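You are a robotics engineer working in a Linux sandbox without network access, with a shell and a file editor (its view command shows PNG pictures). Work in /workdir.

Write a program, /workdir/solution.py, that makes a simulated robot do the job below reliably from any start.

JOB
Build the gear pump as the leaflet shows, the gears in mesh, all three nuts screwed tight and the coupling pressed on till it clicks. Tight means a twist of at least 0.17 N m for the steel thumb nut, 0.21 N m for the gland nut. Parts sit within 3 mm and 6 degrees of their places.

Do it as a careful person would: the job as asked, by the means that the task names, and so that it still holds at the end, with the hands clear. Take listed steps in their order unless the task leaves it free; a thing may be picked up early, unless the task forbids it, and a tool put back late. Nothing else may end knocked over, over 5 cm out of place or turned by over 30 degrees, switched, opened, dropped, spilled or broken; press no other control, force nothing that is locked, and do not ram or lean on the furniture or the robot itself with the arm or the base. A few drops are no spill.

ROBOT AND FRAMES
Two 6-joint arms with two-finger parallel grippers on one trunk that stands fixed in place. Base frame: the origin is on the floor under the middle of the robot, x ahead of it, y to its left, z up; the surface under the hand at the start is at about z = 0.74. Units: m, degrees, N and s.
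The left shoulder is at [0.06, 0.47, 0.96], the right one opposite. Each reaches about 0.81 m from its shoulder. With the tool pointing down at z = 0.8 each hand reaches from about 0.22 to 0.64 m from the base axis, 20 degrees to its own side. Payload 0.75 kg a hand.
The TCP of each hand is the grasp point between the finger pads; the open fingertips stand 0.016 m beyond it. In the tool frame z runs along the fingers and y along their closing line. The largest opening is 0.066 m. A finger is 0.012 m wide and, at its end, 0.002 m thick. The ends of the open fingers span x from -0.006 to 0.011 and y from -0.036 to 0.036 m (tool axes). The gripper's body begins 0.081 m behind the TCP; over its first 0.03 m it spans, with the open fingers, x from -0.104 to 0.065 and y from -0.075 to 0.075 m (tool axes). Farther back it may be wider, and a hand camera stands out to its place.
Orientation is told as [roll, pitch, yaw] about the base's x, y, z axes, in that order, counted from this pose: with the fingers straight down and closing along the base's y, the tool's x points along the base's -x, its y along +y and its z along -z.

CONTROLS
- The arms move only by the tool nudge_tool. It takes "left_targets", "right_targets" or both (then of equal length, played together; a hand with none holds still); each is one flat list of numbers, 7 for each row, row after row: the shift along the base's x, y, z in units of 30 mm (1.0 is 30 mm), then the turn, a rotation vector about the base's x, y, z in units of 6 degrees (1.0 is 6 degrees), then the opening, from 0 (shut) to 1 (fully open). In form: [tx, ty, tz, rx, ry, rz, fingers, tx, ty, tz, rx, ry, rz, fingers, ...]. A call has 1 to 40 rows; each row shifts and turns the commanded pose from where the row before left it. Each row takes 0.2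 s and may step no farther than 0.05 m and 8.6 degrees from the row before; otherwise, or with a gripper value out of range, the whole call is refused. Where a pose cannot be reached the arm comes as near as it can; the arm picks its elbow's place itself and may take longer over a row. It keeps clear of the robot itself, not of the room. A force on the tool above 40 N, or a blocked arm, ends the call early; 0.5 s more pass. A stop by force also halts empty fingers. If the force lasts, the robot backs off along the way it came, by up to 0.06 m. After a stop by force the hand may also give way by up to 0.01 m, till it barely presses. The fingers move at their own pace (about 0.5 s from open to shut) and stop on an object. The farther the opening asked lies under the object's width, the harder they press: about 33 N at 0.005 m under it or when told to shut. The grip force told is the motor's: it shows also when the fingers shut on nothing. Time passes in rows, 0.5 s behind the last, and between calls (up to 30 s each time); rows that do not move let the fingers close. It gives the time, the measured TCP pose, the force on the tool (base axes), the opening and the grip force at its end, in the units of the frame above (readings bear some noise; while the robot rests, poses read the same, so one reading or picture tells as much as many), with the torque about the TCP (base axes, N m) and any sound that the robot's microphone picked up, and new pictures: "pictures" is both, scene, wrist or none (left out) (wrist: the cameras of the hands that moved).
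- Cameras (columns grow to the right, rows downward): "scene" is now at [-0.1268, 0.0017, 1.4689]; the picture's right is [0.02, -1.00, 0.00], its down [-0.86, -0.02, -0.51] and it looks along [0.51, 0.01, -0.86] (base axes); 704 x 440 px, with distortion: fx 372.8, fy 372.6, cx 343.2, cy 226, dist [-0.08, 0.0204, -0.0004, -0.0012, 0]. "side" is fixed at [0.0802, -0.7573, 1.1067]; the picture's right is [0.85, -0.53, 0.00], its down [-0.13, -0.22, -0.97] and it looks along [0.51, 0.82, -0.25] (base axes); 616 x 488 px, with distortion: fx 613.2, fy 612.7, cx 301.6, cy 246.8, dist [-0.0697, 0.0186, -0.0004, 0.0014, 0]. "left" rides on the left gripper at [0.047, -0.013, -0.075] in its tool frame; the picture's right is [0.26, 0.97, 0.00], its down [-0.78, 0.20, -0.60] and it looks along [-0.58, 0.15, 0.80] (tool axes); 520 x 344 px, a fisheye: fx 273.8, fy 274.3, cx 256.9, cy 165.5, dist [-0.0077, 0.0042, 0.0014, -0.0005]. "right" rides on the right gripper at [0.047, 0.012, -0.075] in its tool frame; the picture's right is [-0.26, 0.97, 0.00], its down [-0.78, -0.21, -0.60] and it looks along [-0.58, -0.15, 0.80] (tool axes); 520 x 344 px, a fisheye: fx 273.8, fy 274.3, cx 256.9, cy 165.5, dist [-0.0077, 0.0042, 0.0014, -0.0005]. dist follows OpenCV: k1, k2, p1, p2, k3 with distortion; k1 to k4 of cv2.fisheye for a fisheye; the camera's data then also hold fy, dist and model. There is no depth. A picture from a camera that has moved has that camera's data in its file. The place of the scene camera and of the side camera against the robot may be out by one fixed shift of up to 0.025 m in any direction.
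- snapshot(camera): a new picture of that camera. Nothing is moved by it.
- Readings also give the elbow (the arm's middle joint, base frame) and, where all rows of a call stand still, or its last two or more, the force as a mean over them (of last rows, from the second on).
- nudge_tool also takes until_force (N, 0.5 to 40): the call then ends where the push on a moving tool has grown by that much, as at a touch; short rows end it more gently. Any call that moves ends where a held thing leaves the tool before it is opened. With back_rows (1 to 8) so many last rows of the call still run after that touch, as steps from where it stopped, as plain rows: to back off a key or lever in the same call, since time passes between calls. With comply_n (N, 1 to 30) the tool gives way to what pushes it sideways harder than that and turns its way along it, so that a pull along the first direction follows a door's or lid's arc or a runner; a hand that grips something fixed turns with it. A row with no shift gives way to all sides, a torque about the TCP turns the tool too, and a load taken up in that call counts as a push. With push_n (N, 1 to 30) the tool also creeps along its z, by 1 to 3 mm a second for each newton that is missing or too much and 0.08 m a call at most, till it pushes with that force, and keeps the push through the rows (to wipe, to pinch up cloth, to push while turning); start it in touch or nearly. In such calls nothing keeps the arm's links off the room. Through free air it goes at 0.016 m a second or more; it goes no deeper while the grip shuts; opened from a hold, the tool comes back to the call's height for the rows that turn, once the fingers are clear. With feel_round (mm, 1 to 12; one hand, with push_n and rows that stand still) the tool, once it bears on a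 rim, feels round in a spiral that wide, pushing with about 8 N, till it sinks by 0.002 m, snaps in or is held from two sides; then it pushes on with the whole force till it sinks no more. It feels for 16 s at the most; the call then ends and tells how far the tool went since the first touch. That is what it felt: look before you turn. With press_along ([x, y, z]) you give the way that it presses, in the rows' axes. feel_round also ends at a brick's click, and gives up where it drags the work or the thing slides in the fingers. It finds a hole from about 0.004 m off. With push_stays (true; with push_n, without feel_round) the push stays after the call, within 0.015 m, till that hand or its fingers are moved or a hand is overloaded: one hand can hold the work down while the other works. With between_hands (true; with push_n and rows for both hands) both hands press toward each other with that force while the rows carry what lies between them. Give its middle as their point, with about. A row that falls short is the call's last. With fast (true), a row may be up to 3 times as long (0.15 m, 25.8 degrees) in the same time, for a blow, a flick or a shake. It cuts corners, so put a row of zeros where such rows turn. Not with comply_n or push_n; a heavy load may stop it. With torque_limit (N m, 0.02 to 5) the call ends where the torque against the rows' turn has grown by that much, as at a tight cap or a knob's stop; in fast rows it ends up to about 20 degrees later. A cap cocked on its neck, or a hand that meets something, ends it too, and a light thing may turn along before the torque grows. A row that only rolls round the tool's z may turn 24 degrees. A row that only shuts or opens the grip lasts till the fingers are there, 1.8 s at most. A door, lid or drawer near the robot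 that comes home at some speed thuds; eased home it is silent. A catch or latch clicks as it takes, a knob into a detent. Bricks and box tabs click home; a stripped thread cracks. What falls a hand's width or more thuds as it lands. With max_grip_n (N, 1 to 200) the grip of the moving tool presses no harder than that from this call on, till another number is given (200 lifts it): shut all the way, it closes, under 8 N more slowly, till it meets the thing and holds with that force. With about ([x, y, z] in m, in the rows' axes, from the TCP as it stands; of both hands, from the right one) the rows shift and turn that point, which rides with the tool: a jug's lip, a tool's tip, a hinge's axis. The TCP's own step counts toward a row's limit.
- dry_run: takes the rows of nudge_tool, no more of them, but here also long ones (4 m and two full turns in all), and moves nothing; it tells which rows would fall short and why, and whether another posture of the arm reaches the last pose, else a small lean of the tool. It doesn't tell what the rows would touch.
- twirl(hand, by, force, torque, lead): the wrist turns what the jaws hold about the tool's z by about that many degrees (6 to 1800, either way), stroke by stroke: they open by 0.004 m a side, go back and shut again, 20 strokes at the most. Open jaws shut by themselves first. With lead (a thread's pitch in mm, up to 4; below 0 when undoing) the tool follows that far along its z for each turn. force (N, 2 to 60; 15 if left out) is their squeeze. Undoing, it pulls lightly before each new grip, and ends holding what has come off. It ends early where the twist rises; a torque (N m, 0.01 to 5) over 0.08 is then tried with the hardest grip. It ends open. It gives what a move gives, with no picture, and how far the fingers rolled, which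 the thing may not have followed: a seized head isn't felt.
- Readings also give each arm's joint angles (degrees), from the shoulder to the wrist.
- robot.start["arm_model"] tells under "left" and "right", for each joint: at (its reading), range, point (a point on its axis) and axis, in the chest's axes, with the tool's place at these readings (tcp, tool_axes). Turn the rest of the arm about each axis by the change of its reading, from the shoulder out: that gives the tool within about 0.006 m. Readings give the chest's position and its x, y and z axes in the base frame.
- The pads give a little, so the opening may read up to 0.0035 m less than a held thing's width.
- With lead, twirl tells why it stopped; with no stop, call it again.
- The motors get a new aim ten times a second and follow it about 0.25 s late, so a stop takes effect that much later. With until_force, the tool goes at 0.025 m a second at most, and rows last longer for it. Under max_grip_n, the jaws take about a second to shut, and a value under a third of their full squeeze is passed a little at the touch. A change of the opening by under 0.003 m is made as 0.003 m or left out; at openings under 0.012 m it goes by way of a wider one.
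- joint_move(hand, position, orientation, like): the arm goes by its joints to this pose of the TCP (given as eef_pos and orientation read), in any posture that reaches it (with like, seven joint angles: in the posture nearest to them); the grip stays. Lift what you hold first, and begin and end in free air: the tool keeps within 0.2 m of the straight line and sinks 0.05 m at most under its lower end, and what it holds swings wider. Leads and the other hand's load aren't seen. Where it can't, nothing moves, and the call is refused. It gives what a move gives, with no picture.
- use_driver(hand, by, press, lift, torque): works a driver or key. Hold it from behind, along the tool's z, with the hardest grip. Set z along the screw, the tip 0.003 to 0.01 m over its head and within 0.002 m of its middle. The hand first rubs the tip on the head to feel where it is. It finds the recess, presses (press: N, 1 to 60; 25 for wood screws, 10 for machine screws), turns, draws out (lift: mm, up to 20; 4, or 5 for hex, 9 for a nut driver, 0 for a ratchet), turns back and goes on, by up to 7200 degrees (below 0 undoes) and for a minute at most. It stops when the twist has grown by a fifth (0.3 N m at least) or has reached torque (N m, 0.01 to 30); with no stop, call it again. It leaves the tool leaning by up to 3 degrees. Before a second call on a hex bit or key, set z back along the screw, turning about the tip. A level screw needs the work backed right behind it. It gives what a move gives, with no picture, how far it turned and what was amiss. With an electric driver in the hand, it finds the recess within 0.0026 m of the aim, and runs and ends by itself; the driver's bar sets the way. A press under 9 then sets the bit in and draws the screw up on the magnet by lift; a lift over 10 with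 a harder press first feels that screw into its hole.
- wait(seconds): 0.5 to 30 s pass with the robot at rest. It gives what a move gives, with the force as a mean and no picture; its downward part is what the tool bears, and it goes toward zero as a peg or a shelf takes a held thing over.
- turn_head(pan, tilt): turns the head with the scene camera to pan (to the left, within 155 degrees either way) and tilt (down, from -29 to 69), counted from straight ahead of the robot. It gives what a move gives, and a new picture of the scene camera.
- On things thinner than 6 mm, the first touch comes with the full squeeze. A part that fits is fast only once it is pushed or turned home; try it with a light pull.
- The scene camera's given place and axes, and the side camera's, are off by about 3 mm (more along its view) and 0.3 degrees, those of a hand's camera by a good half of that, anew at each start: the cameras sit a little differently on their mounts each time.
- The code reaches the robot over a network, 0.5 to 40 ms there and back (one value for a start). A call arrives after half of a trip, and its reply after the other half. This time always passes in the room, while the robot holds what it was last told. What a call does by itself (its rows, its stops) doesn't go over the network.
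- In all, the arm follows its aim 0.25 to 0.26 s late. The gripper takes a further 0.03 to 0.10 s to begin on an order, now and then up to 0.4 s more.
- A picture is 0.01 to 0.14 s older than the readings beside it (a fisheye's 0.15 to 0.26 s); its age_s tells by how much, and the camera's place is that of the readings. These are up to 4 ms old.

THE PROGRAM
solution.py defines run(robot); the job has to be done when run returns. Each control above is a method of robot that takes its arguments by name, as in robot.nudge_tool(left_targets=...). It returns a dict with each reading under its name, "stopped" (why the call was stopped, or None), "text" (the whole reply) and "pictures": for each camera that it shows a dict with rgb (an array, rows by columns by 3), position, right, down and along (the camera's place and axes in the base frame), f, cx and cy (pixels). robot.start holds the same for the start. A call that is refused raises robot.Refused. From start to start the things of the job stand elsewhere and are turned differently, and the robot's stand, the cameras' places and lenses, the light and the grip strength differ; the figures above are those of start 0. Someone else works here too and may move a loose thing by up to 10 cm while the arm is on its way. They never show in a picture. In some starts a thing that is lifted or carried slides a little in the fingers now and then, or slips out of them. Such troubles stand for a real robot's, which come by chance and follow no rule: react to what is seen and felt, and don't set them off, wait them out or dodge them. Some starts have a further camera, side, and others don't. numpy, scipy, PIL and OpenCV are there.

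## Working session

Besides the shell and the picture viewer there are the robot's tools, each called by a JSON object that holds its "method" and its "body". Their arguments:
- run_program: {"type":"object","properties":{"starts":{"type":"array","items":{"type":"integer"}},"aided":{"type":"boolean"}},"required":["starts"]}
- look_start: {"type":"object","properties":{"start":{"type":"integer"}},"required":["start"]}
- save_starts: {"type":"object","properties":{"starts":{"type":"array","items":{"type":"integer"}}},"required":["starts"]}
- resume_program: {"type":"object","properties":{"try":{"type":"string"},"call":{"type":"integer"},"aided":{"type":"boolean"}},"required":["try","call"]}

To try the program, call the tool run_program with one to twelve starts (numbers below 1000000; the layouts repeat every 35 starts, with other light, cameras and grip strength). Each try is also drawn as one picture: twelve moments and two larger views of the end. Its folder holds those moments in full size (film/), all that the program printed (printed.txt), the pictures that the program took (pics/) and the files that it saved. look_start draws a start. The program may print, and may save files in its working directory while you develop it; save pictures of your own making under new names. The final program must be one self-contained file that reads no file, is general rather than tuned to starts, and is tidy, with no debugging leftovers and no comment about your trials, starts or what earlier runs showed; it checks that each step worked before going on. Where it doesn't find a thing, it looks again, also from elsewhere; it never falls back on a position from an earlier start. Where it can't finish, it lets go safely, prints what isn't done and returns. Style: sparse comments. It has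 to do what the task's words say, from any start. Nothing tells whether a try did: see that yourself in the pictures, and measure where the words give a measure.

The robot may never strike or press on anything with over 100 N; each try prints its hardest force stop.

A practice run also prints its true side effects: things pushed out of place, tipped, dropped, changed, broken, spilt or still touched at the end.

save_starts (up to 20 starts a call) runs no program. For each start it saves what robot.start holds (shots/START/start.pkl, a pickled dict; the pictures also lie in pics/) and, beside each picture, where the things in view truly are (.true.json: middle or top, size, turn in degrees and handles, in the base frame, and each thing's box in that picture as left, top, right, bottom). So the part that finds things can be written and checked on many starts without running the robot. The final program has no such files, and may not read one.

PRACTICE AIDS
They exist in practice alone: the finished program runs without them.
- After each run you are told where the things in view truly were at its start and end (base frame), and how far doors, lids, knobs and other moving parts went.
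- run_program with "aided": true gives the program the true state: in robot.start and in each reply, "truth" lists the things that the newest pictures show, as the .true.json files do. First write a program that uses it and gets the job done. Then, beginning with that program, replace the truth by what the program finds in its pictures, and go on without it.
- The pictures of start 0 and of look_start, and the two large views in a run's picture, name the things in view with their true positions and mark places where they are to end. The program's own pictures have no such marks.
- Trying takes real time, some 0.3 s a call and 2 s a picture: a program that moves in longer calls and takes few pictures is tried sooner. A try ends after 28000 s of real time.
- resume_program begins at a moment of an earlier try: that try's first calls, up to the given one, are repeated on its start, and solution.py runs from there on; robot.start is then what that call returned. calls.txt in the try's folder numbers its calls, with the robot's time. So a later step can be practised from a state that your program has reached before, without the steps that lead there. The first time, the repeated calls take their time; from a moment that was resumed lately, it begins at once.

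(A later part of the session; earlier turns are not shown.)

```bash
cd /workdir; cat src/d_chain.py src/e_arm.py
```

```text
# ---------------------------------------------------------------- kinematics

class Chain:
    """An arm's six joints, with the errors between its read and its true pose as a Kalman state."""

    JOINTS = [0, 1, 3, 4, 5, 6]
    ERRORS = np.r_[np.array([1.0, 1.2, 1.2, 3, 3, 3.5]) * DEG, 0.4 * DEG, 0.4 * DEG,
                   [12 * MM] * 3, 0.4 * DEG, 0.4 * DEG, 1.0 * DEG, [0.7 * MM] * 3, [0.15 * DEG] * 3]

    def __init__(self, start, side):
        model = start["arm_model"][side]
        chest = frame(start["chest position"], np.array(start["chest axes"]).T)
        self.zero = np.array(model["at"])[self.JOINTS] * DEG
        self.limits = np.array(model["range"])[self.JOINTS] * DEG
        self.points = apply(chest, np.array(model["point"])[self.JOINTS])
        self.axes = unit(np.array(model["axis"])[self.JOINTS] @ chest[:3, :3].T)
        u, _, v = np.linalg.svd(np.array(model["tool_axes"]).T)
        self.tool = chest @ frame(model["tcp"], u @ v)
        self.shoulder = self.points[1]
        self.error = np.zeros(len(self.ERRORS))
        self.cov = np.diag(self.ERRORS ** 2)

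    def links(self, q):
        """The tool's pose as the motors read it, and each joint's axis and place."""
        R, p, axes, points = np.eye(3), np.zeros(3), np.zeros((6, 3)), np.zeros((6, 3))
        for j, angle in enumerate(q - self.zero):
            axes[j], points[j] = R @ self.axes[j], R @ self.points[j] + p
            R = R @ rot(self.axes[j] * angle)
            p = points[j] - R @ self.points[j]
        return frame(p, R) @ self.tool, axes, points

    def read(self, q):
        return self.links(q)[0]

    def forward(self, q):
        """The read pose and its Jacobian."""
        T, axes, points = self.links(q)
        return T, np.vstack([np.cross(axes, T[:3, 3] - points).T, axes.T])

    def load(self, q):
        """The arm's weight about each joint, as a lever in metres."""
        T, axes, points = self.links(q)
        masses = [(0.75, points[2], 2), (1.1, apply(T, [0, 0, -0.2]), 3), (1.0, apply(T, [0, 0, -0.12]), 5)]
        return sum(m * np.cross(axes, at - points)[:, 2] * (np.arange(6) < n) for m, at, n in masses)

    def lever(self, q, point):
        T, axes, points = self.links(q)
        return np.cross(axes, apply(T, point) - points)[:, 2]

    def true(self, q, error=None):
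        e = self.error if error is None else error
        lever = self.forward(q)[1][2, 1:3] / 0.5
        T = self.read(q + e[:6] + np.r_[0, e[6:8] * lever, 0, 0, 0])
        return frame(self.shoulder) @ step(e[8:14]) @ frame(-self.shoulder) @ T @ step(e[14:])

    def solve(self, goal, q, pose=None, damping=1e-7):
        """Joint angles near q that give the goal, or None."""
        q = np.array(q, float)
        for _ in range(40):
            T, J = self.forward(q)
            T = pose(q) if pose else T
            miss = np.r_[goal[:3, 3] - T[:3, 3], rotvec(goal[:3, :3] @ T[:3, :3].T)]
            if np.abs(miss).max() < (2e-5 if pose else 1e-7):
                return q
            d = np.linalg.solve(J.T @ J + damping * np.eye(6), J.T @ miss)
            q += d * min(1, 0.4 / np.abs(d).max())
        return q if np.abs(miss).max() < 1e-3 else None

    def angles(self, reply, side):
        """Joint angles that agree best with both rounded readings, of the joints and of the tool."""
        q = np.array(reply[side + "_joint angles"])[self.JOINTS] * DEG
        R = Rotation.from_euler("xyz", reply[side + "_orientation"], degrees=True).as_matrix() @ DOWN
        T, J = self.forward(q)
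        weight = np.repeat([0.04 * DEG / (0.05 * MM), 1], 3)
        miss = np.r_[reply[side + "_eef_pos"] - T[:3, 3], rotvec(R @ T[:3, :3].T)] * weight
        return q + np.linalg.lstsq(np.vstack([J * weight[:, None], np.eye(6)]), np.r_[miss, np.zeros(6)], rcond=None)[0]

    def stretch(self, pose):
        """Distance from the shoulder to the wrist."""
        return np.linalg.norm(apply(pose, [0, 0, -0.2]) - self.shoulder)

    def posture(self, goal):
        """The joint angles for a true pose, with the wrist bent the usual way, or None."""
        toward = apply(goal, [0, 0, -0.2]) - self.shoulder
        seed = np.r_[np.arctan2(toward[1], toward[0]) * self.axes[0, 2], 0.6, 1.3, 0.1, 0.6, 0.0]
        q = self.solve(goal, seed, self.true)
        if q is not None and wrap(q[4]) < 0:
            q = self.solve(goal, np.r_[q[:3], q[3] + np.pi, -q[4], q[5] + np.pi], self.true)
        return None if q is None else wrap(q)

    def doubt(self, q, place):
        """How a place seen from the hand moves with each error, and its covariance."""
        back, seen = inv(place), inv(self.true(q)) @ place
        H = np.transpose([unstep(back @ self.true(q, self.error + d) @ seen) for d in np.eye(len(self.error)) * 1e-5]) / 1e-5
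        return H, H @ self.cov @ H.T

    def learn(self, q, place, found):
        """Corrects the errors by a fit of something whose place is known."""
        self.cov[14:, 14:] += spread(0.1, 0.1, 0.1, 0.03, 0.03, 0.03)
        seen, before = inv(self.true(q)) @ found.pose, self.error
        for _ in range(2):
            H, cov = self.doubt(q, place)
            miss = unstep(inv(place) @ self.true(q) @ seen) - H @ (self.error - before)
            cov += spread(0.15, 0.15, 0.15, 0.1, 0.1, 0.05)
            gain = self.cov @ H.T @ np.linalg.solve(np.eye(6) + found.info @ cov, found.info)
            self.error = before - gain @ miss
        self.cov = self.cov - gain @ H @ self.cov
        self.cov = (self.cov + self.cov.T) / 2


# ---------------------------------------------------------------- the arms

class Trouble(Exception):
    """A step didn't work."""


class Arm:
    """Moves one soft arm to true poses: each joint is led by as much as weight and friction hold it back."""

    OPEN = 0.066
    DROOP = np.array([0, 1.0, 0.73, 7.4, 3.7, 0]) * DEG
    PLAY = np.array([0.11, 0.21, 0.3, 0.1, 0.15, 0.1]) * DEG
    PLAY_BY_LOAD = np.array([0, 0.51, 0, 0, 0, 0]) * DEG
    GIVE = np.array([0, 0.28, 0.17, 0.3, 0.4, 5.0]) * DEG
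    weight, centre = 0.0, np.zeros(3)

    def __init__(self, robot, side):
        self.robot, self.side = robot, side
        self.chain = Chain(robot.start, side)
        self.trim = np.zeros(12)
        self.trim_cov = np.diag(np.array([0.02, 0.08, 0.08, 0.06, 0.06, 0.03, 0.03, 0.1, 0.08, 0.05, 0.05, 0.05]) * DEG) ** 2
        self.opening = self.OPEN
        self.note(robot.start)
        self.aim, self.lost = self.q + self.band(self.q)[0], True
        picture = robot.start["pictures"][side]
        self.lens = inv(self.chain.read(self.q)) @ View(picture).pose
        self.lens_doubt = spread(1.2, 1.2, 2, 0.12, 0.12, 0.12)
        self.find_lens(picture)

    def note(self, reply):
        self.reply = reply
        self.q = self.chain.angles(reply, self.side)
        self.pose = self.chain.true(self.q)
        self.width = reply[self.side + "_grip_width"]
        self.squeeze = reply[self.side + "_grasp_force"]
        self.force = np.array(reply.get(self.side + "_mean force", reply[self.side + "_wrist_force"]))

    def find_lens(self, picture):
        """Finds how the camera sits on the hand from the edges of the fingers."""
        view, A = View(picture), adjoint(self.lens)
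        view.pose = self.lens
        found = fit(view, HERE, A @ self.lens_doubt @ A.T, [(finger_shape(self.width), HERE)], search=12, reach=5)
        if found.support > 0.7:
            self.lens = inv(found.pose) @ self.lens
            self.lens_doubt = np.linalg.inv(np.linalg.inv(self.lens_doubt) + A.T @ found.info @ A)

    def look(self):
        self.drive([], still=1, pictures="wrist")
        view = View(self.reply["pictures"][self.side])
        view.pose = self.pose @ self.lens
        for hull in finger_hulls(self.width):
            view.cover(apply(inv(self.lens), hull))
        return view

    def band(self, q):
        """Middle and half width of the range of leads within which each joint stays put."""
        load = self.chain.load(q)
        cargo = self.GIVE * self.weight * self.chain.lever(q, self.centre) if self.weight else 0
        return (self.DROOP * load + cargo + self.trim[:6],
                self.PLAY + self.PLAY_BY_LOAD * np.abs(load + cargo / DEG * 0.6) + self.trim[6:])

    def carry(self, weight, centre=np.zeros(3)):
        """Tells of a load in the hand; what is learnt under it is forgotten with it."""
        if self.weight:
            self.trim, self.trim_cov = self.bare
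        self.bare = self.trim.copy(), self.trim_cov.copy()
        self.weight, self.centre = weight, centre

    def learn_band(self, ways):
        k = np.nonzero(ways)[0]
        middle, half = self.band(self.q)
        back = np.linalg.pinv(self.chain.forward(self.q)[1])[k]
        noise = back @ spread(0.6, 0.6, 0.6, 0.23, 0.23, 0.23) @ back.T + np.eye(len(k)) * (0.06 * DEG) ** 2
        H = np.c_[np.eye(6), np.diag(ways)][k]
        self.trim_cov[:6, :6] += np.eye(6) * (0.015 * DEG) ** 2
        self.trim_cov += np.diag(np.array([0, 2, 1, 1, 1, 2, 0, 0, 0, 0, 0, 0]) * 0.01 * DEG * self.weight) ** 2
        miss, cov = (self.aim - self.q - middle - half * ways)[k], H @ self.trim_cov @ H.T + noise
        if len(k) and miss @ np.linalg.solve(cov, miss) < 25:
            gain = self.trim_cov @ H.T @ np.linalg.inv(cov)
            self.trim += gain @ miss
            self.trim_cov -= gain @ H @ self.trim_cov

    def drive(self, aims, still=0, **options):
        """Sends commanded joint angles as rows; says why the call was stopped, if it was."""
        rows, last = [], self.chain.read(self.aim)
        for aim in aims:
            T = self.chain.read(aim)
            row = np.r_[(T[:3, 3] - last[:3, 3]) / 0.03, rotvec(T[:3, :3] @ last[:3, :3].T) / (6 * DEG)]
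            n = int(max(np.linalg.norm(row[:3]) / 1.6, np.linalg.norm(row[3:]) / 1.4)) + 1
            rows += [row / n] * n
            last, self.aim = T, aim
        rows += [np.zeros(6)] * still
        for k in range(0, len(rows), 40):
            flat = [round(float(v), 5) for row in rows[k:k + 40] for v in (*row, self.opening / self.OPEN)]
            self.note(self.robot.nudge_tool(**{self.side + "_targets": flat}, **options))
            if self.reply["stopped"] or "is now the" in self.reply["text"]:
                stopped = self.reply["stopped"] or "out of reach"
                self.jump(self.q)
                return stopped
        return None

    def track(self, path, free=True, **options):
        """Follows a path of joint angles, taking up each joint's friction ahead of its motion."""
        at, aims, least = self.q, [], 0.06 * DEG
        ways = np.zeros(6)
        for k, q in enumerate(path):
            ahead = path[min(k + 2, len(path) - 1)] - at
            ways = np.where(np.abs(ahead) > least, np.sign(ahead), ways)
            middle, half = self.band(q)
            if k == 0 and np.abs(self.q + middle + half * ways - self.aim).max() > 0.5 * DEG:
                aims.append(self.q + middle + 0.8 * half * ways)
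            aims.append(q + middle + half * ways)
            at = q
        before = self.q
        stopped = self.drive(aims, **options)
        if free and not stopped:
            self.learn_band(ways * (ways * (self.q - before) > 0.1 * DEG))
        return stopped

    def follow(self, poses, **options):
        path = [self.q]
        for pose in poses:
            path.append(self.chain.solve(pose, path[-1], self.chain.true))
            if path[-1] is None:
                raise Trouble(f"the {self.side} arm can't reach a pose")
        return self.track(path[1:], **options)

    def line(self, goal, pace=0.015, **options):
        """A straight way, pace metres a row."""
        start = self.pose
        shift, turn = goal[:3, 3] - start[:3, 3], rotvec(goal[:3, :3] @ start[:3, :3].T)
        n = int(max(np.linalg.norm(shift) / pace, np.linalg.norm(turn) / (7 * DEG))) + 1
        return self.follow([frame(start[:3, 3] + shift * t, rot(turn * t) @ start[:3, :3])
                            for t in np.arange(1, n + 1) / n], **options)

    def slide(self, shift, pace=0.002, **options):
        """Shifts the commanded pose as it is."""
        n, start = int(np.linalg.norm(shift) / pace) + 1, self.chain.read(self.aim)
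        aims = [self.aim]
        for k in range(n):
            aims.append(self.chain.solve(shifted(start, np.multiply(shift, (k + 1) / n)), aims[-1]))
            if aims[-1] is None:
                raise Trouble(f"the {self.side} arm can't reach a pose")
        return self.drive(aims[1:], **options)

    def jump(self, q):
        """Goes by the joints; this also makes the commanded pose known again."""
        middle, half = self.band(q)
        self.aim = q + middle + half * np.sign(q - self.q) * (np.abs(q - self.q) > 0.1 * DEG)
        T = self.chain.read(self.aim)
        self.note(self.robot.joint_move(
            hand=self.side, position=T[:3, 3].tolist(), like=np.insert(self.aim / DEG, 2, 0).tolist(),
            orientation=Rotation.from_matrix(T[:3, :3] @ DOWN).as_euler("xyz", degrees=True).tolist()))
        self.lost = bool(self.reply["stopped"])
        if self.lost:
            self.aim = self.q.copy()

    def grip(self, width, **options):
        self.opening = float(np.clip(width, 0, self.OPEN))
        self.drive([], still=1, **options)
```

```bash
cd /workdir; cat src/f_plan.py src/g_work.py
```

```text
# ---------------------------------------------------------------- where a hand may go

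def pinch(point, heading, lean, ahead=0.5 * MM):
    """Tool pose whose lowest finger corners are level with point and a little short of it."""
    T = leaning(np.zeros(3), heading, lean)
    return shifted(T, point - apply(T, TIP) - ahead * np.array([np.cos(heading), np.sin(heading), 0]))


def viewpoint(arm, target, heading, lean, distance):
    """Tool pose whose camera sees target just ahead of the fingertips."""
    T, eye = leaning(np.zeros(3), heading, lean), arm.lens[:3, 3]
    return shifted(T, target - apply(T, eye + unit(np.array([0.016, 0, 0.016]) - eye) * distance))


class Hand:
    """The hand's hulls at one opening, for telling how near it comes to things."""

    def __init__(self, width):
        hulls = finger_hulls(width) + HAND_HULLS
        self.margins = np.array([0, 0, 2, 2, 2, 2]) * MM
        self.planes = [np.unique(ConvexHull(hull).equations.round(6), axis=0) for hull in hulls]
        self.corners = np.vstack(hulls[2:])

    def clearance(self, pose, cloud, table):
        local = apply(inv(pose), cloud[np.linalg.norm(cloud - apply(pose, [0, 0, -0.06]), axis=1) < 0.16])
        gaps = [(local @ planes[:, :3].T + planes[:, 3]).max(1).min(initial=1.0) for planes in self.planes]
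        return min((gaps - self.margins).min(), apply(pose, self.corners)[:, 2].min() - table - 4 * MM)


def strain(arm, pose):
    """How awkward a pose is for an arm: 0 is easy, infinite is not to be taken."""
    stretch = arm.chain.stretch(pose)
    if stretch > 0.61:
        return np.inf
    q = arm.chain.posture(pose)
    if q is None:
        return np.inf
    elbow, twist, bend, roll = q[2] / DEG, abs(q[3]) / DEG, q[4] / DEG, abs(q[5]) / DEG
    if elbow < 33 or elbow > 150 or twist > 125 or bend < 17 or bend > 115 or roll > 160:
        return np.inf
    return max(0, 62 - elbow) ** 2 / 300 + max(0, 35 - bend) ** 2 / 150 + (twist / 90) ** 2


def best_heading(arm, place, lean, hand, cloud, table, headings=None):
    """The cost and heading of the best of the poses place(heading, lean)."""
    toward = place(0, lean)[:3, 3] - arm.chain.shoulder
    if headings is None:
        headings = np.arctan2(toward[1], toward[0]) + np.arange(-72, 73, 9) * DEG
    best = np.inf, None
    for heading in headings:
        pose = place(heading, lean)
        cost = strain(arm, pose)
        if cost < best[0]:
            gap = hand.clearance(pose, cloud, table) / MM
            cost += np.inf if gap < 1.5 else max(0, 7 - gap) ** 2 / 5
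        if cost < best[0]:
            best = cost, heading
    return best


# ---------------------------------------------------------------- handling

class Thing:
    """Something on the table; width is what the jaws span, grip the fingertips' height over its foot."""

    def __init__(self, name, shape, pose=None, width=0.0, grip=0.0):
        self.name, self.shape, self.pose, self.width, self.grip = name, shape, pose, width * MM, grip * MM

    def grasp(self, pose, heading, lean):
        return pinch(apply(pose, [0, 0, self.grip]), heading, lean)


class Bench:
    """Both arms and what is known of the things."""

    def __init__(self, robot):
        self.robot = robot
        self.left, self.right = Arm(robot, "left"), Arm(robot, "right")
        self.jig, self.things = None, []

    @property
    def table(self):
        return self.jig.pose[2, 3]

    def on_jig(self, x, y, z, yaw=0.0):
        return self.jig.pose @ upright(np.array([x, y, z]) * MM, yaw)

    def cloud(self, but=None):
        return np.vstack([apply(t.pose, t.shape.cloud) for t in self.things if t is not but and t.pose is not None])

    def screens(self, view, *but):
        eye = view.pose[:3, 3]
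        return [(t.shape, t.pose) for t in self.things
                if t not in but and t.pose is not None and np.linalg.norm(t.pose[:3, 3] - eye) < 0.25]

    def travel(self, arm, goal, level=0.0):
        """Rises, crosses over everything and comes to rest at or above goal."""
        level = max(level, self.table + 0.15)

        def raised(pose):
            pose = shifted(pose, UP * max(0, level - pose[2, 3]))
            while arm.chain.stretch(pose) > 0.594:
                pose = shifted(pose, unit(arm.chain.shoulder - pose[:3, 3]) * [1, 1, 0] * 0.002)
            return pose

        if arm.pose[2, 3] < level - 0.01:
            arm.line(raised(arm.pose), 0.025)
        if arm.lost:
            arm.jump(arm.chain.posture(shifted(raised(arm.pose), UP * 0.004)))
        start, end = arm.q, arm.chain.posture(raised(goal))
        way = [arm.chain.true(start + (end - start) * t) for t in np.linspace(0, 1, 6)]
        n = int(sum(max(np.linalg.norm(d[:3]) / 0.028, np.linalg.norm(d[3:]) / (6 * DEG))
                    for d in (unstep(inv(a) @ b) for a, b in zip(way, way[1:])))) + 2
        t = np.arange(1, n + 1) / n
        return arm.follow([raised(arm.chain.true(start + (end - start) * s)) for s in (t + 3 * t ** 2 - 2 * t ** 3) / 2])

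    def park(self, arm):
        side = np.sign(arm.chain.shoulder[1])
        self.travel(arm, leaning([0.3, side * 0.42, 1.0], 0, 0))

    def see_jig(self, arm, view=None):
        """Corrects the arm's errors by a picture of the jig and of what sits on it."""
        view = view or arm.look()
        doubt = arm.chain.doubt(arm.q, self.jig.pose)[1]
        far = np.trace(doubt[:3, :3]) > (4 * MM) ** 2
        things, screens = [(JIG, HERE)], self.screens(view, self.jig)
        found = fit(view, self.jig.pose, 4 * doubt + spread(0.5, 0.5, 0.5, 0.2, 0.2, 0.2), things, screens,
                    *((55, 8, 6) if far else (8, 2, 4)))
        found = fit(view, found.pose, spread(5, 5, 5, 2, 2, 2), things, screens, reach=3)
        debug('jig', view, self.jig.pose, found, things, screens)
        if found.support > 0.55:
            arm.chain.learn(arm.q, self.jig.pose, found)
            arm.pose = arm.chain.true(arm.q)
            view.pose = arm.pose @ arm.lens
        return found.support > 0.55

    def calibrate(self, arm):
        side = np.sign(arm.chain.shoulder[1])
        for heading, lean, distance in ((40, 8, 0.22), (10, 14, 0.2), (72, 20, 0.19), (42, -8, 0.2), (40, 30, 0.17)):
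            goal = viewpoint(arm, self.on_jig(0, 0, 30)[:3, 3], -side * heading * DEG, lean * DEG, distance)
            self.travel(arm, goal, self.table + 0.14)
            self.see_jig(arm)

    def plan(self, arm, thing, seat, leans=(25, 30, 35, 40, 44), slack=7 * MM):
        """The lean and the two headings for taking a thing to seat."""
        cloud, best = self.cloud(thing), (np.inf, None)
        wide, narrow = Hand(thing.width + 10 * MM), Hand(thing.width + slack)
        for lean in np.array(leans) * DEG:
            put = best_heading(arm, lambda h, a: thing.grasp(seat, h, a), lean, narrow, cloud, self.table)
            if put[0] < best[0]:
                take = best_heading(arm, lambda h, a: thing.grasp(thing.pose, h, a), lean, wide, cloud, self.table)
                best = min(best, (put[0] + 0.5 * take[0], (lean, take[1], put[1])), key=lambda b: b[0])
        return best[1]

    def spot(self, arm, thing, doubt, search):
        """Finds a standing thing anew in the hand's picture."""
        view = arm.look()
        things, screens = [(thing.shape, HERE)], self.screens(view, thing)
        found = fit(view, thing.pose, doubt, things, screens, search)
        debug(thing.name, view, thing.pose, found, things, screens)
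        if found.support > 0.45:
            thing.pose = found.pose
        return found.support > 0.45

    def descend(self, arm, goal, point=np.zeros(3), gain=0.6, pace=0.002, **options):
        """Goes on down to goal's height, mending part of the sideways miss of a point on the tool."""
        miss = apply(goal, point) - apply(arm.pose, point)
        return arm.slide(miss * [gain, gain, 1], pace, **options)

    def take(self, arm, thing, heading, lean):
        def over(height):
            return shifted(thing.grasp(thing.pose, heading, lean), UP * height)

        arm.opening = min(thing.width + 16 * MM, arm.OPEN)
        self.travel(arm, over(0))
        arm.line(shifted(over(0.045), -over(0)[:3, 2] * [0.02, 0.02, 0]), 0.02)
        self.spot(arm, thing, spread(4, 4, 0.7, 0.2, 0.2, 3), 22)
        arm.line(over(0.03))
        arm.line(over(0.016), 0.005)
        self.spot(arm, thing, spread(1, 1, 0.7, 0.2, 0.2, 1), 6)
        self.descend(arm, over(0), pace=0.004)
        self.spot(arm, thing, spread(0.6, 0.6, 0.7, 0.2, 0.2, 1), 0)
        arm.grip(0)
        held = inv(arm.pose) @ thing.pose
        report(arm, over(0), 'shut')
        return held
```

```bash
cd /workdir; cat lib1.py lib2.py lib3.py
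```

```text
def lift(B,A,th,held):
    A.line(shifted(A.pose,[0,0,.02]),.005);A.line(shifted(A.pose,[0,0,.03]),.015);th.pose=None
    return centred(inhand(B,A,th,held,A.look()))
def peg(B,A,th,held,S,depth,tilt,back,hover=8,tries=5,need=2.5):
    def at(x,y,z,t):return S@frame(np.array([x,y,z])*MM,rot([0,t*DEG,0]))@inv(held)
    def where():
        T=inv(S)@A.pose@held;return np.r_[T[:3,3]/MM,rotvec(T[:3,:3])[1]/DEG,A.force[2]].round(1)
    B.travel(A,at(-back,0,45,tilt));A.line(at(-back,0,25,tilt));B.see_jig(A)
    for k in range(tries):
        A.line(at(-back,0,hover+8,tilt),.005);A.line(at(-back,0,hover,tilt),.004);v=A.look();B.see_jig(A,v);held=centred(inhand(B,A,th,held,v));print('  hover',A.robot.n,where(),tru(A.robot,th.name,S[:3,3]))
        B.descend(A,at(-back,0,2.5,tilt),held[:3,3]);print('  near',where())
        B.descend(A,at(-back,0,-3,tilt),held[:3,3]);w=where();print('  land',w)
        for j in range(2):
            if w[2]>-need and w[0]<.8 and back:
                d=(1.8-w[0])*MM;A.slide(S[:3,0]*d-UP*.3*d,.0006);w=where();print('  sweep',w)
        if w[2]<-need*.7:
            T=inv(S)@A.pose@held;A.follow([at(0,0,w[2]-1+(-depth-w[2]+1)*u,tilt*(1-u)) for u in np.linspace(0,1,7)[1:]],free=False);w=where()
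            A.look();print('  in',w,tru(A.robot,th.name,S[:3,3]))
            if w[2]<-need:return held
        A.line(shifted(A.pose,[0,0,.012]),.004)
    raise Trouble('not in')
def release(B,A,th,S,gap=7):
    A.grip(th.width+gap*MM);A.line(shifted(A.pose,[0,0,.02]),.005);A.line(shifted(A.pose,[0,0,.025]),.015);dump(A.look(),[]);print('  released',tru(A.robot,th.name,S[:3,3]))
class Mouth:
    """Where a point on the tool is to go in; offsets are outward from the shoulder, across and up."""
    def __init__(self, arm, goal, point, way=None):
        self.arm, self.goal, self.point = arm, goal, point
        out = unit((apply(goal, point) - arm.chain.shoulder) * [1, 1, 0]) if way is None else rot(UP * way)[:, 0]
        self.axes = np.array([out, np.cross(UP, out), UP]) * MM
    def at(self, *offset):
        return shifted(self.goal, np.array(offset) @ self.axes)
    def miss(self):
        return self.axes @ (apply(self.arm.pose, self.point) - apply(self.goal, self.point)) / MM ** 2
    def say(self,tag):
        print(f'   {tag:6s} #{self.arm.robot.n}',self.miss().round(1),(rotvec(self.arm.pose[:3,:3]@self.goal[:3,:3].T)/DEG).round(1),self.arm.force.round(0)[2])
def peck(B,m,side=0,short=1.5,need=2,over=3.5,sweep=2.0):
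    A=m.arm
    A.line(m.at(-short-2,side,14),.006);A.line(m.at(-short-1,side,7),.004);m.say('hover')
    for _ in range(2):
        B.descend(A,m.at(-short,side,min(2.5,m.miss()[2]-1)),m.point,.8);m.say('near')
        if m.miss()[2]<2 or abs(m.miss()[1]-side)<.6:break
    for _ in range(3):
        B.descend(A,m.at(-short,side,-over),m.point);m.say('land')
        if m.miss()[2]<.7:break
    for _ in range(2):
        w=m.miss()
        if w[2]>-need and w[0]<sweep-1:
            A.slide(np.array([sweep-w[0],.5*(side-w[1]),-.3*(sweep-w[0])])@m.axes,.0006);m.say('sweep')
    return m.miss()[2]<-need
def take_case(B,R,th):
    lean=45*DEG;P=np.array([0,-45.5,2.5])*MM
    def G(pose,z=0):return shifted(pinch(apply(pose,P),yaw_of(pose),lean,0),[0,0,z*MM])
    R.opening=.058
    B.travel(R,viewpoint(R,th.pose[:3,3],30*DEG,15*DEG,.19));B.spot(R,th,spread(4,4,.7,.2,.2,3),20)
    B.travel(R,G(th.pose));R.line(G(th.pose,45));B.spot(R,th,spread(1,1,.7,.2,.2,1),6)
    R.line(G(th.pose,20),.005);B.spot(R,th,spread(1,1,.7,.2,.2,1),6)
    B.descend(R,G(th.pose),pace=.004);report(R,G(th.pose),'down');B.spot(R,th,spread(1,1,.7,.2,.2,1),0)
    R.grip(0);report(R,G(th.pose),'shut');B.spot(R,th,spread(2,2,.7,.2,.2,2),8);held=inv(R.pose)@th.pose
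    R.carry(4.5,apply(held,[0,0,.008]))
    R.line(shifted(R.pose,[0,0,.02]),.005);R.line(shifted(R.pose,[0,0,.04]),.01)
    th.pose=R.pose@held;B.spot(R,th,spread(1,1,1,2,2,1),8);return inv(R.pose)@th.pose
def plan2(B,arm,th,seat,leans,period=None,opening=None,slack=7*MM,takes=None,puts=None):
    """lean, take heading, put heading; period: the thing's yaw matters modulo period"""
    cloud=B.cloud(th);wide,narrow=Hand(opening or th.width+10*MM),Hand(th.width+slack);best=(np.inf,None)
    for lean in np.array(leans)*DEG:
        G=lambda pose:(lambda h,a:th.grasp(pose,h,a))
        if period is None:
            put=best_heading(arm,G(seat),lean,narrow,cloud,B.table,puts)
            if put[0]<best[0]:
                take=best_heading(arm,G(th.pose),lean,wide,cloud,B.table,takes);best=min(best,(put[0]+.5*take[0],(lean,take[1],put[1])),key=lambda b:b[0])
            continue
        toward=seat[:3,3]-arm.chain.shoulder
        for h in (puts if puts is not None else np.arctan2(toward[1],toward[0])+np.arange(-63,64,9)*DEG):
            put=best_heading(arm,G(seat),lean,narrow,cloud,B.table,[h])
            if put[0]<best[0]:
                hs=h+wrap(yaw_of(th.pose)-yaw_of(seat),period)+(np.arange(-3,4)*period if period<1 else np.zeros(1))
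                take=best_heading(arm,G(th.pose),lean,wide,cloud,B.table,hs);best=min(best,(put[0]+.5*take[0],(lean,take[1],h)),key=lambda b:b[0])
    return best
def grasp(self,pose,heading,lean):return pinch(apply(pose,[*getattr(self,'handle',(0,0)),self.grip]),heading,lean)
Thing.grasp=grasp
def take_plate(B,A,th,heading,lean,opening,weight):
    rel=heading-yaw_of(th.pose)
    def G(z=0):return shifted(th.grasp(th.pose,yaw_of(th.pose)+rel,lean),[0,0,z*MM])
    A.opening=opening
    B.travel(A,G());A.line(shifted(G(70),-G()[:3,2]*[.03,.03,0]),.02);B.spot(A,th,spread(4,4,.7,.2,.2,3),20)
    A.line(G(40));A.line(G(22),.005);B.spot(A,th,spread(1,1,.7,.2,.2,1),6)
    B.descend(A,G(),pace=.004);report(A,G(),'down');B.spot(A,th,spread(1,1,.7,.2,.2,1),0)
    A.grip(0);report(A,G(),'shut');B.spot(A,th,spread(2,2,.7,.2,.2,2),8);held=inv(A.pose)@th.pose
    A.carry(weight,apply(held,[0,0,.008]))
    A.line(shifted(A.pose,[0,0,.02]),.005);A.line(shifted(A.pose,[0,0,.03]),.01)
    th.pose=A.pose@held;B.spot(A,th,spread(1,1,1,2,2,1),8);h2=inv(A.pose)@th.pose;print('  slid',show(unstep(inv(held)@h2)));th.pose=None;return h2
def put_down(B,A,th,held,spot,opening):
    G=lambda z:shifted(spot,[0,0,z*MM])@inv(held)
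    B.travel(A,G(0));A.line(G(25));A.line(G(10),.005);B.descend(A,G(-1.5),pace=.003);report(A,G(0),'put')
    T=A.pose@held;th.pose=upright([*T[:2,3],B.table],yaw_of(T))
    A.grip(opening);A.carry(0);A.line(shifted(A.pose,[0,0,.03]),.006);A.line(shifted(A.pose,[0,0,.03]))
def rake(B,m,side=0,short=4,reach=3.5,press=3,need=2.5):
    A=m.arm
    A.line(m.at(-short-.7,side,4),.003);m.say('near')
    side-=.5*(m.miss()[1]-side)
    A.follow([m.at(-short+.1*k,side,4-(4+press)*k/4) for k in range(1,5)],free=False);m.say('land');x=-short+.4
    while m.miss()[2]>-1 and m.miss()[0]<reach and x<reach+4:
        A.slide(np.array([1.5,.5*(side-m.miss()[1]),-.4])@m.axes,.0004);x+=1.5;m.say('rake')
    w=m.miss()
    if -need-1<w[2]<=-1:
        A.follow([m.at(w[0],w[1],w[2]-k) for k in(3,4,5)],free=False);m.say('press')
    return m.miss()[2]<-need

def centred(held,grip=0):
    P=frame([0,0,grip]);T=held@P;z=T[:3,2];R=rot(np.cross(z,unit(z*[1,0,1])))@T[:3,:3]
    return frame(T[:3,3]*[1,0,1],R)@inv(P)
def inhand2(B,A,th,held,v,spin=0.01):
    P=frame([0,0,th.grip+4*MM]);g=A.pose@held@P;things=[(th.shape,inv(P))];sc=B.screens(v,th)
    R=np.kron(np.eye(2),g[:3,:3].T@upright([0,0,0],np.arctan2(A.pose[1,1],A.pose[0,1])-np.pi/2)[:3,:3])
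    f=fit(v,g,R@spread(.5,.3,.5,.7,5,spin)@R.T,things,sc,search=4);debug('held '+th.name,v,g,f,things,sc)
    return centred(inv(A.pose)@f.pose@inv(P),th.grip+4*MM)
def tipped(S,foot,way,tilt):
    """S tilted about its local point foot, the top toward way"""
    p=apply(S,foot);return frame(p,rot(rot(UP*way)[:,1]*tilt*DEG))@frame(-p)@S
def hanging(m,offset,shoulder):
    """m.at(offset), pitched about the point so that the shoulder stays at the given angle"""
    A=m.arm;G=m.at(*offset);p=apply(G,m.point)
    pitched=lambda t:frame(p,rot(m.axes[1]/MM*t*DEG))@frame(-p)@G
    a,b=(A.chain.solve(pitched(t),A.q,A.chain.true)[1] for t in(0,1))
    return pitched(np.clip((shoulder-a)/(b-a),-3,3))
class Belief:
    GRID=np.mgrid[-4:4.1:.2,-4:4.1:.2]
    def __init__(s,capture):
        r2=(s.GRID**2).sum(0);s.p=.8*np.exp(-r2/2/.7**2)/.7**2+.2*np.exp(-r2/2/1.8**2)/1.8**2;s.capture=capture
    def missed(s,w):
        d=np.hypot(s.GRID[0]-w[0],s.GRID[1]-w[1]);s.p=s.p*(1-.85/(1+np.exp((d-s.capture)/.15)))
    def best(s):
        k=np.unravel_index(ndimage.gaussian_filter(s.p,4,mode='constant').argmax(),s.p.shape);return s.GRID[:,k[0],k[1]]
def pecks(B,m,tries=14):
    A=m.arm;b=Belief(1.2);bias=np.zeros(2);rest=A.chain.solve(m.at(-.5,0,1),A.q,A.chain.true)[1]
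    for k in range(tries):
        aim=b.best();s=max(A.q[1],rest)
        up=4
        for _ in range(3):
            w=m.miss();A.follow([hanging(m,[*w[:2],max(w[2],2)],s),hanging(m,[*(w[:2]+aim+bias)/2,up],s),hanging(m,[*aim+bias,up],s)],free=False);m.say('up')
            if m.miss()[2]>1.5:break
            up+=3
        s=max(A.q[1],rest);z=m.miss()[2]
        A.follow([hanging(m,[*aim+bias,h],s) for h in np.linspace(z,-6,6)[1:]],free=False);m.say('land');w=m.miss()
        if -2.5<w[2]<-1 or w[2]>1.2:
            A.follow([hanging(m,[*w[:2],h],s) for h in(-7,-9)],free=False);m.say('press');w=m.miss()
        if w[2]<-2.5:return True
        print('     aim',aim,bias,tru(A.robot,'drive',apply(m.goal,m.point)))
        b.missed(w);bias+=.4*(aim-w[:2])
    return False
def heading_of(T):return np.arctan2(T[1,1],T[0,1])-np.pi/2
def nut_truth(robot,name,at):
    T=[t for t in robot.last.get('truth',[]) if name in t['name']]
    if not T:return 'unseen'
    t=min(T,key=lambda t:np.linalg.norm(np.array(t['centre'])-at));return ((np.array(t['centre'])-at)[:2]/MM).round(0).tolist(),t['yaw'],t['tilt'],(np.array(t['foot_top_z'])/MM-740).round(0).tolist()
def fetch(B,A,th,lean,weight=.3):
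    c,h=best_heading(A,lambda h,a:th.grasp(th.pose,h,a),lean,Hand(th.width+.016),B.cloud(th),B.table);print(th.name,c,h/DEG)
    held=centred(B.take(A,th,h,lean),th.grip);A.carry(weight,held[:3,3])
    A.line(shifted(A.pose,[0,0,.02]),.004);A.line(shifted(A.pose,[0,0,.03]),.015);th.pose=None
    return inhand2(B,A,th,held,A.look())
def sweep(B,A,th,seats,lean,gap=1.5):
    """widest range of headings for turning"""
    toward=seats[0][:3,3]-A.chain.shoulder;mid=np.arctan2(toward[1],toward[0]);hand=Hand(th.width+8*MM);cloud=B.cloud(th);ok=[]
    hs=mid+np.arange(-55,56,5)*DEG
    for h in hs:
        good=True
        for S in seats:
            G=th.grasp(S,h,lean);q=A.chain.posture(G)
            good=good and q is not None and q[2]>44*DEG and q[4]>20*DEG and hand.clearance(G,cloud,B.table)>gap*MM
        ok.append(good)
    lab,n=ndimage.label(ok);k=np.nonzero(lab==1+np.argmax([(lab==i+1).sum() for i in range(n)]))[0]
    return hs[k[-1]],hs[k[0]]
def screw(B,A,th,y,z,lean,h1,h2,most=40,slips=6,floor=60):
    robot=B.robot;at=B.on_jig(0,y,0)[:3,3]
    def about(h,z):return th.grasp(B.on_jig(0,y,z),h,lean)
    def arc(a,b,z0,z1):return [about(a+(b-a)*t,z0+(z1-z0)*t) for t in np.linspace(0,1,int(abs(b-a)/DEG/7.8)+2)[1:]]
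    def say(tag):
        print(f'  {tag:6s} #{robot.n} t{A.reply["time"]:.0f}',((A.pose[:3,3]-about(heading_of(A.pose),z)[:3,3])/MM).round(1),'lag',round(wrap(heading_of(A.pose)-h2)/DEG,1),'F',A.force.round(0),'M',A.reply[A.side+'_moment'],round(A.width/MM,1),A.squeeze,nut_truth(robot,th.name,at))
    stuck=0
    for k in range(most):
        A.follow(arc(wrap(heading_of(A.pose)),h2,z-.3,z-1),free=False,pictures='wrist');say('turn')
        stuck+=wrap(heading_of(A.pose)-h2)>.6*DEG
        A.grip(th.width+8*MM)
        if k%4==0 or stuck:
            th.pose=B.on_jig(0,y,z);B.spot(A,th,spread(1,1,2,.5,.5,.01),5);print('     seen',show(unstep(inv(B.on_jig(0,y,0))@th.pose)))
        if stuck>=slips:break
        if not stuck:z=max(floor,z-(h1-h2)/2/np.pi)
        A.follow(arc(h2,h1,z,z));A.grip(0)
    A.line(shifted(A.pose,UP*.008-A.pose[:3,2]*.03),.008);th.pose=B.on_jig(0,y,z)
def free_spot(B,th):
    cloud=B.cloud(th)[:,:2];g=np.mgrid[.3:.5:.01,-.1:.16:.01].reshape(2,-1).T
    gap=np.array([np.linalg.norm(cloud-p,axis=1).min() for p in g]);far=np.maximum(*(np.linalg.norm(g-a.chain.shoulder[:2],axis=1) for a in(B.left,B.right)))
    return upright([*g[np.argmax(np.minimum(gap,.06)-.5*np.maximum(far,.6))],B.table])
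def relay(B,A,th):
    S=free_spot(B,th);c,(lean,h1,h2)=plan2(B,A,th,S,(25,30,35,40));print('relay',S[:2,3],c,lean/DEG,h1/DEG,h2/DEG)
    held=centred(B.take(A,th,h1,lean),th.grip);A.carry(.8,held[:3,3]);A.line(shifted(A.pose,[0,0,.02]),.004);th.pose=None
    S=upright(S[:3,3],yaw_of(leaning([0,0,0],h2,lean)@held));put_down(B,A,th,held,S,th.width+.012);B.park(A)
```

```bash
cd /workdir; cat tools/devhead.py; cat exp26.py; cat tools/mock.py
```

```text
# ======== dev hooks
import pickle, os, sys
np.set_printoptions(precision=2, suppress=True, linewidth=200)
def show(v6): return np.asarray(v6) / np.repeat([MM, DEG], 3)
LOG = []
class Logged:
    def __init__(s, robot):
        s.r = robot; s.start = robot.start; s.Refused = robot.Refused; s.n = 0; s.last = robot.start; s.truth = {}
    def __getattr__(s, name):
        f = getattr(s.r, name)
        def call(**k):
            r = f(**k); s.n += 1; s.last = r
            LOG.append((name, k, {a: b for a, b in r.items() if a != 'pictures'}))
            extra = [l for l in r['text'].split('\n') if not l.startswith(('left_', 'right_', 'chest', 'head pan', 'time:', 'left joints', 'right joints', 'truth', 'stops so far'))]
            if r.get('stopped') or (extra and name not in ('snapshot', 'turn_head')): print('   #', s.n, name, r.get('stopped'), '|', ' / '.join(extra)[:400])
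            return r
        return call
def bright(v): return (255*(v.rgb/max(120,np.percentile(v.rgb,98))).clip(0,1)**.7).astype(np.uint8)
def draw(v,items,scale=2,crop=None,mask=True,text=''):
    im=bright(v)
    if mask: im[v.free==0]=(im[v.free==0]*[.8,.8,1]).astype(np.uint8)
    x0,y0,x1,y1=crop or (0,0,im.shape[1],im.shape[0])
    im=cv2.resize(im[y0:y1,x0:x1],None,fx=scale,fy=scale,interpolation=cv2.INTER_CUBIC)
    for it in items:
        pose,things=it[:2];screens=it[2] if len(it)>2 else ()
        T=inv(v.pose)@pose;o=Outline(v,T,things,[(s,inv(pose)@p) for s,p in screens])
        if not len(o):continue
        off,q=o.match(v,1.5)
        for u,a,b in zip(o.uv,off,q):
            c=(0,255,0) if abs(a)<.8 and b>.4 else (255,0,0)
            p=((u-[x0,y0])+.5)*scale-.5
            cv2.circle(im,(int(p[0]*16),int(p[1]*16)),int(8*max(1,scale*.5)),c,-1,cv2.LINE_AA,4)
    cv2.putText(im,text,(3,14),0,.5,(255,255,0),1,cv2.LINE_AA)
    return im
NPIC=[0];QUIET=[0]
def dump(v,items,text='',scale=2):
    NPIC[0]+=1;os.makedirs('dbg',exist_ok=True)
    cv2.imwrite('dbg/%03d.jpg'%NPIC[0],draw(v,items,scale,text='%d %s'%(NPIC[0],text))[...,::-1],[1,88]);return NPIC[0]
def debug(name,view,guess,found,things,screens=()):
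    A=getattr(view,'arm',None)
    pickle.dump(dict(n=NPIC[0]+1,name=name,sum=int(view.rgb.sum(dtype=float)),pose=view.pose,guess=guess,found=found.pose,support=found.support,
       **(dict(lens=A.lens,width=A.width,tool=A.pose,q=A.q,side=A.side,call=A.robot.n,truth=A.reply.get('truth')) if A else {})),open('views.pkl','ab'))
    if QUIET[0]:return
    print('   fit',name,show(unstep(inv(guess)@found.pose)),round(found.support,2),int(found.count),'pic',dump(view,[(found.pose,things,screens)],name))
def report(A,G,tag,pt=np.zeros(3)):
    e=(apply(A.pose,pt)-apply(G,pt))/MM;print(f'  {tag:8s} #{A.robot.n} t{A.reply["time"]:.0f}',e,rotvec(A.pose[:3,:3]@G[:3,:3].T)/DEG,'F',A.force.round(0),'w',round(A.width/MM,1),A.squeeze);return e
def tru(robot,name,near):
    T=[t for t in robot.last.get('truth',[]) if name in t['name']]
    if not T:return 'unseen'
    t=min(T,key=lambda t:np.linalg.norm(np.array(t['centre'])-near))
    return 'TRUE %s tilt %s foot %.0f'%(((np.array(t['centre'])-near)/MM)[:2].round(0),t['tilt'],(t['foot_top_z'][0]-near[2])/MM)
def truth(robot,name,near=None):
    T=[t for t in robot.last.get('truth',[]) if name in t['name']]
    if near is not None and T:T=[min(T,key=lambda t:np.linalg.norm(np.array(t['centre'])-near))]
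    for t in T:print('   TRUE',t['name'],((np.array(t['centre'])-[.575,.03,.74])/MM).round(0),'yaw',t['yaw'],'tilt',t['tilt'],'z',((np.array(t['foot_top_z'])-.74)/MM).round(0))
KINDS={'carbon bush':(BUSH,15.3,6),'dowel pin':(PIN,7.8,25),'gear case':(CASE,26,5),'drive gear':(DRIVE,8,32),'idler gear':(IDLER,8,31),'pump cover':(COVER,22,12),
 'shaft seal':(SEAL,14.5,5.5),'steel thumb nut':(NUT,22,9),'gland nut':(GLAND,29.8,9),'shaft coupling':(COUPLING,24.4,10)}
def aided_bench(robot):
    B=Bench(robot);B.jig=Thing('jig',JIG,JP);B.things=[B.jig,Thing('rack',RACK,upright([.585,.2845,.74]))]
    for t in robot.start['truth']:
        if t['name'] in KINDS:
            s,w,g=KINDS[t['name']];B.things.append(Thing(t['name'],s,upright([*t['centre'][:2],t['foot_top_z'][0]],(t['yaw']+90-(18 if t['name'] in('drive gear','idler gear') else 0))*DEG),w,g))
    B.get=lambda n:[t for t in B.things if n in t.name]
    return B
def save_state(B,name):
    r=B.robot;get=B.__dict__.pop('get',None);B.robot=B.left.robot=B.right.robot=None
    st=dict(n=r.n,bench={k:v for k,v in B.__dict__.items() if k not in('left','right','jig','things')},
      arms={a.side:({k:v for k,v in a.__dict__.items() if k not in('chain','reply')},a.chain.__dict__) for a in(B.left,B.right)},
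      things=[{k:v for k,v in t.__dict__.items() if k!='shape'} for t in B.things])
    pickle.dump(st,open('state_%s.pkl'%name,'wb'));print('STATE',name,'call',r.n)
    B.robot=B.left.robot=B.right.robot=r;B.get=get
def load_state(robot,blob):
    import base64,zlib
    st=min((pickle.loads(zlib.decompress(base64.b64decode(b))) for b in blob),key=lambda s:sum(np.abs(d['q']/DEG-np.delete(robot.start[h+'_joint angles'],2)).sum() for h,(d,c) in s['arms'].items()))
    B=Bench.__new__(Bench);B.__dict__.update(st['bench']);B.robot=robot;robot.n=st['n']
    for side,(d,c) in st['arms'].items():
        a=Arm.__new__(Arm);a.__dict__.update(d);a.chain=Chain.__new__(Chain);a.chain.__dict__.update(c);a.robot=robot;a.note(robot.start);setattr(B,side,a)
    B.things=[]
    for d in st['things']:
        t=Thing.__new__(Thing);t.__dict__.update(d);t.shape={'jig':JIG,'rack':RACK,**{k:v[0] for k,v in KINDS.items()}}[t.name];B.things.append(t)
    B.jig=B.things[0];B.get=lambda n:[t for t in B.things if n in t.name]
    return B
_look=Arm.look
def look(s):
    v=_look(s);v.arm=s;return v
Arm.look=look
JP=upright([.575,.03,.74])
def inhand(B,arm,th,held,v,cov=spread(.5,.3,.5,.7,5,.01)):
    P=frame([0,0,th.grip+4*MM]);g=arm.pose@held@P;things=[(th.shape,inv(P))];sc=B.screens(v,th);f=fit(v,g,cov,things,sc,search=4);debug('held '+th.name,v,g,f,things,sc);return inv(arm.pose)@f.pose@inv(P)
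def centred(held):
    z=unit(held[:3,2]*[1,0,1]);y=np.array([0,1.,0])
    return frame(held[:3,3]*[1,0,1],np.c_[np.cross(y,z),y,z])
_drive=Arm.drive
def drive(s,aims,still=0,**o):
    r=_drive(s,aims,still,**o);m,h=s.band(s.q)
    pickle.dump(dict(n=s.robot.n,side=s.side,t=s.reply['time'],aim=s.aim,q=s.q,m=m,h=h,F=s.force,M=s.reply[s.side+'_moment'],pose=s.pose,rows=len(aims),w=s.width,stop=r,by=sys._getframe(1).f_code.co_name),open('drive.pkl','ab'))
    return r
Arm.drive=drive
import builtins
def print(*a,**k):
    with open('log.txt','a') as f:builtins.print(*a,file=f,**k)
def run(robot):
    robot=Logged(robot);B=load_state(robot,BLOB);L,R=B.left,B.right;QUIET[0]=0
    B.get('seal')[0].pose=B.on_jig(0,12.5,77);B.get('drive')[0].pose=B.on_jig(0,12.5,30)
    B.park(L)
    A=R;th=B.get('thumb')[1];th.grip=7*MM;lean=42*DEG
    h1,h2=sweep(B,A,th,[B.on_jig(0,-54,z) for z in(68,75)],lean);print('range',h1/DEG,h2/DEG)
    held=fetch(B,A,th,lean,.5)
    S=B.on_jig(0,-54,80,yaw_of(leaning([0,0,0],(h1+h2)/2,lean)@held))
    mouth=lambda:Mouth(A,S@inv(held),held[:3,3])
    B.travel(A,mouth().at(-3,0,45),B.table+.16);A.line(mouth().at(-3,0,22),.008);A.line(mouth().at(-3,0,10),.004);v=A.look();held=inhand2(B,A,th,held,v)
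    m=mouth();ok=rake(B,m,short=2.5,reach=2.5,need=1.5);dump(A.look(),[]);m.say('in');print(nut_truth(robot,'thumb',S[:3,3]))
    if not ok:return
    screw(B,A,th,-54,74,lean,h1,h2,floor=68);A.carry(0);save_state(B,'nuts')
    th=B.get('gland')[0];th.grip=10*MM;relay(B,R,th);save_state(B,'relayed')
    A=L;lean=40*DEG;held=fetch(B,A,th,lean,.8)
    S=B.on_jig(0,12.5,95,yaw_of(leaning([0,0,0],-40*DEG,lean)@held))
    mouth=lambda:Mouth(A,S@inv(held),held[:3,3])
    B.travel(A,mouth().at(-3,0,45),B.table+.18);A.line(mouth().at(-2.5,0,28),.008);v=A.look();held=inhand2(B,A,th,held,v);m=mouth()
    for d in(18,10,5,0,-4):
        A.line(m.at(-2.5,0,d),.003,free=d>6);m.say('down%d'%d)
    dump(A.look(),[]);print(nut_truth(robot,'gland',S[:3,3]))
    for k in range(4):
        if m.miss()[2]<-4:break
        A.slide(np.array([1.5,-.5*m.miss()[1],-.4])@m.axes,.0004);m.say('rake')
    for d in(-10,-16,-22):
        w=m.miss();A.line(m.at(*w[:2]*.5,d),.002,free=False);dump(A.look(),[]);m.say('down%d'%d);print(nut_truth(robot,'gland',S[:3,3]))
        if m.miss()[2]>d+4:break
    save_state(B,'gland_on')
"""kinematic stand-in, only to catch crashes"""
import sys,os,pickle,json,runpy,numpy as np
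os.makedirs('/tmp/mock',exist_ok=True);os.chdir('/tmp/mock')
g=runpy.run_path('/workdir/solution.py');n=sys.argv[1] if len(sys.argv)>1 else '0'
st=pickle.load(open(f'/workdir/shots/{n}/start.pkl','rb'));st['truth']=json.load(open(f'/workdir/shots/{n}/pics/000_scene.true.json'))['things']
from scipy.spatial.transform import Rotation as Ro
class Refused(Exception):pass
class Mock:
    start=st;Refused=Refused
    def __init__(s):
        s.c={h:g['Chain'](st,h) for h in('left','right')};s.q={h:s.c[h].angles(st,h) for h in s.c};s.w={h:.066 for h in s.c};s.t=0;s.a={h:s.q[h]+s.band(h)[0] for h in s.c}
    def band(s,h):
        A=g['Arm'];l=s.c[h].load(s.q[h]);return A.DROOP*l,A.PLAY+A.PLAY_BY_LOAD*np.abs(l)
    def go(s,h,a):
        s.a[h]=a
        for _ in range(2):m,w=s.band(h);s.q[h]=np.clip(s.q[h],a-m-w,a-m+w)
    def reply(s):
        r={k:v for k,v in st.items()};r.update(stopped=None,text='time: 0',time=s.t,truth=[])
        for h in s.c:
            T=s.c[h].read(s.q[h]);r[h+'_eef_pos']=T[:3,3].tolist();r[h+'_orientation']=Ro.from_matrix(T[:3,:3]@g['DOWN']).as_euler('xyz',degrees=True).tolist()
            r[h+'_joint angles']=np.insert(np.degrees(s.q[h]),2,0).tolist();r[h+'_grip_width']=s.w[h]
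        return r
    def nudge_tool(s,**k):
        for h in s.c:
            rows=np.reshape(k.get(h+'_targets',[]),(-1,7));assert len(rows)<=40
            for r in rows:
                assert np.linalg.norm(r[:3])*.03<=.05 and np.linalg.norm(r[3:6])*6<=8.6 and 0<=r[6]<=1
                T=s.c[h].read(s.a[h]);q=s.c[h].solve(g['frame'](T[:3,3]+r[:3]*.03,g['rot'](r[3:6]*np.radians(6))@T[:3,:3]),s.a[h])
                if q is None:print('MOCK unreachable')
                else:s.go(h,q)
                s.w[h]=max(r[6]*.066,.007);s.t+=.2
        s.t+=.5;return s.reply()
    def joint_move(s,hand,like,**k):s.go(hand,np.radians(np.delete(like,2)));s.t+=1;return s.reply()
    def __getattr__(s,n):return lambda **k:s.reply()
m=Mock()
if 'BLOB' in g:
    import zlib,base64
    b=pickle.loads(zlib.decompress(base64.b64decode(g['BLOB'][0])))
    for h,(d,c) in b['arms'].items():m.q[h]=d['q'].copy();m.a[h]=d['aim'].copy();m.c[h].__dict__.update(c)
    m.start=m.reply()
if os.path.exists('log.txt'):os.remove('log.txt')
g['run'](m)
```

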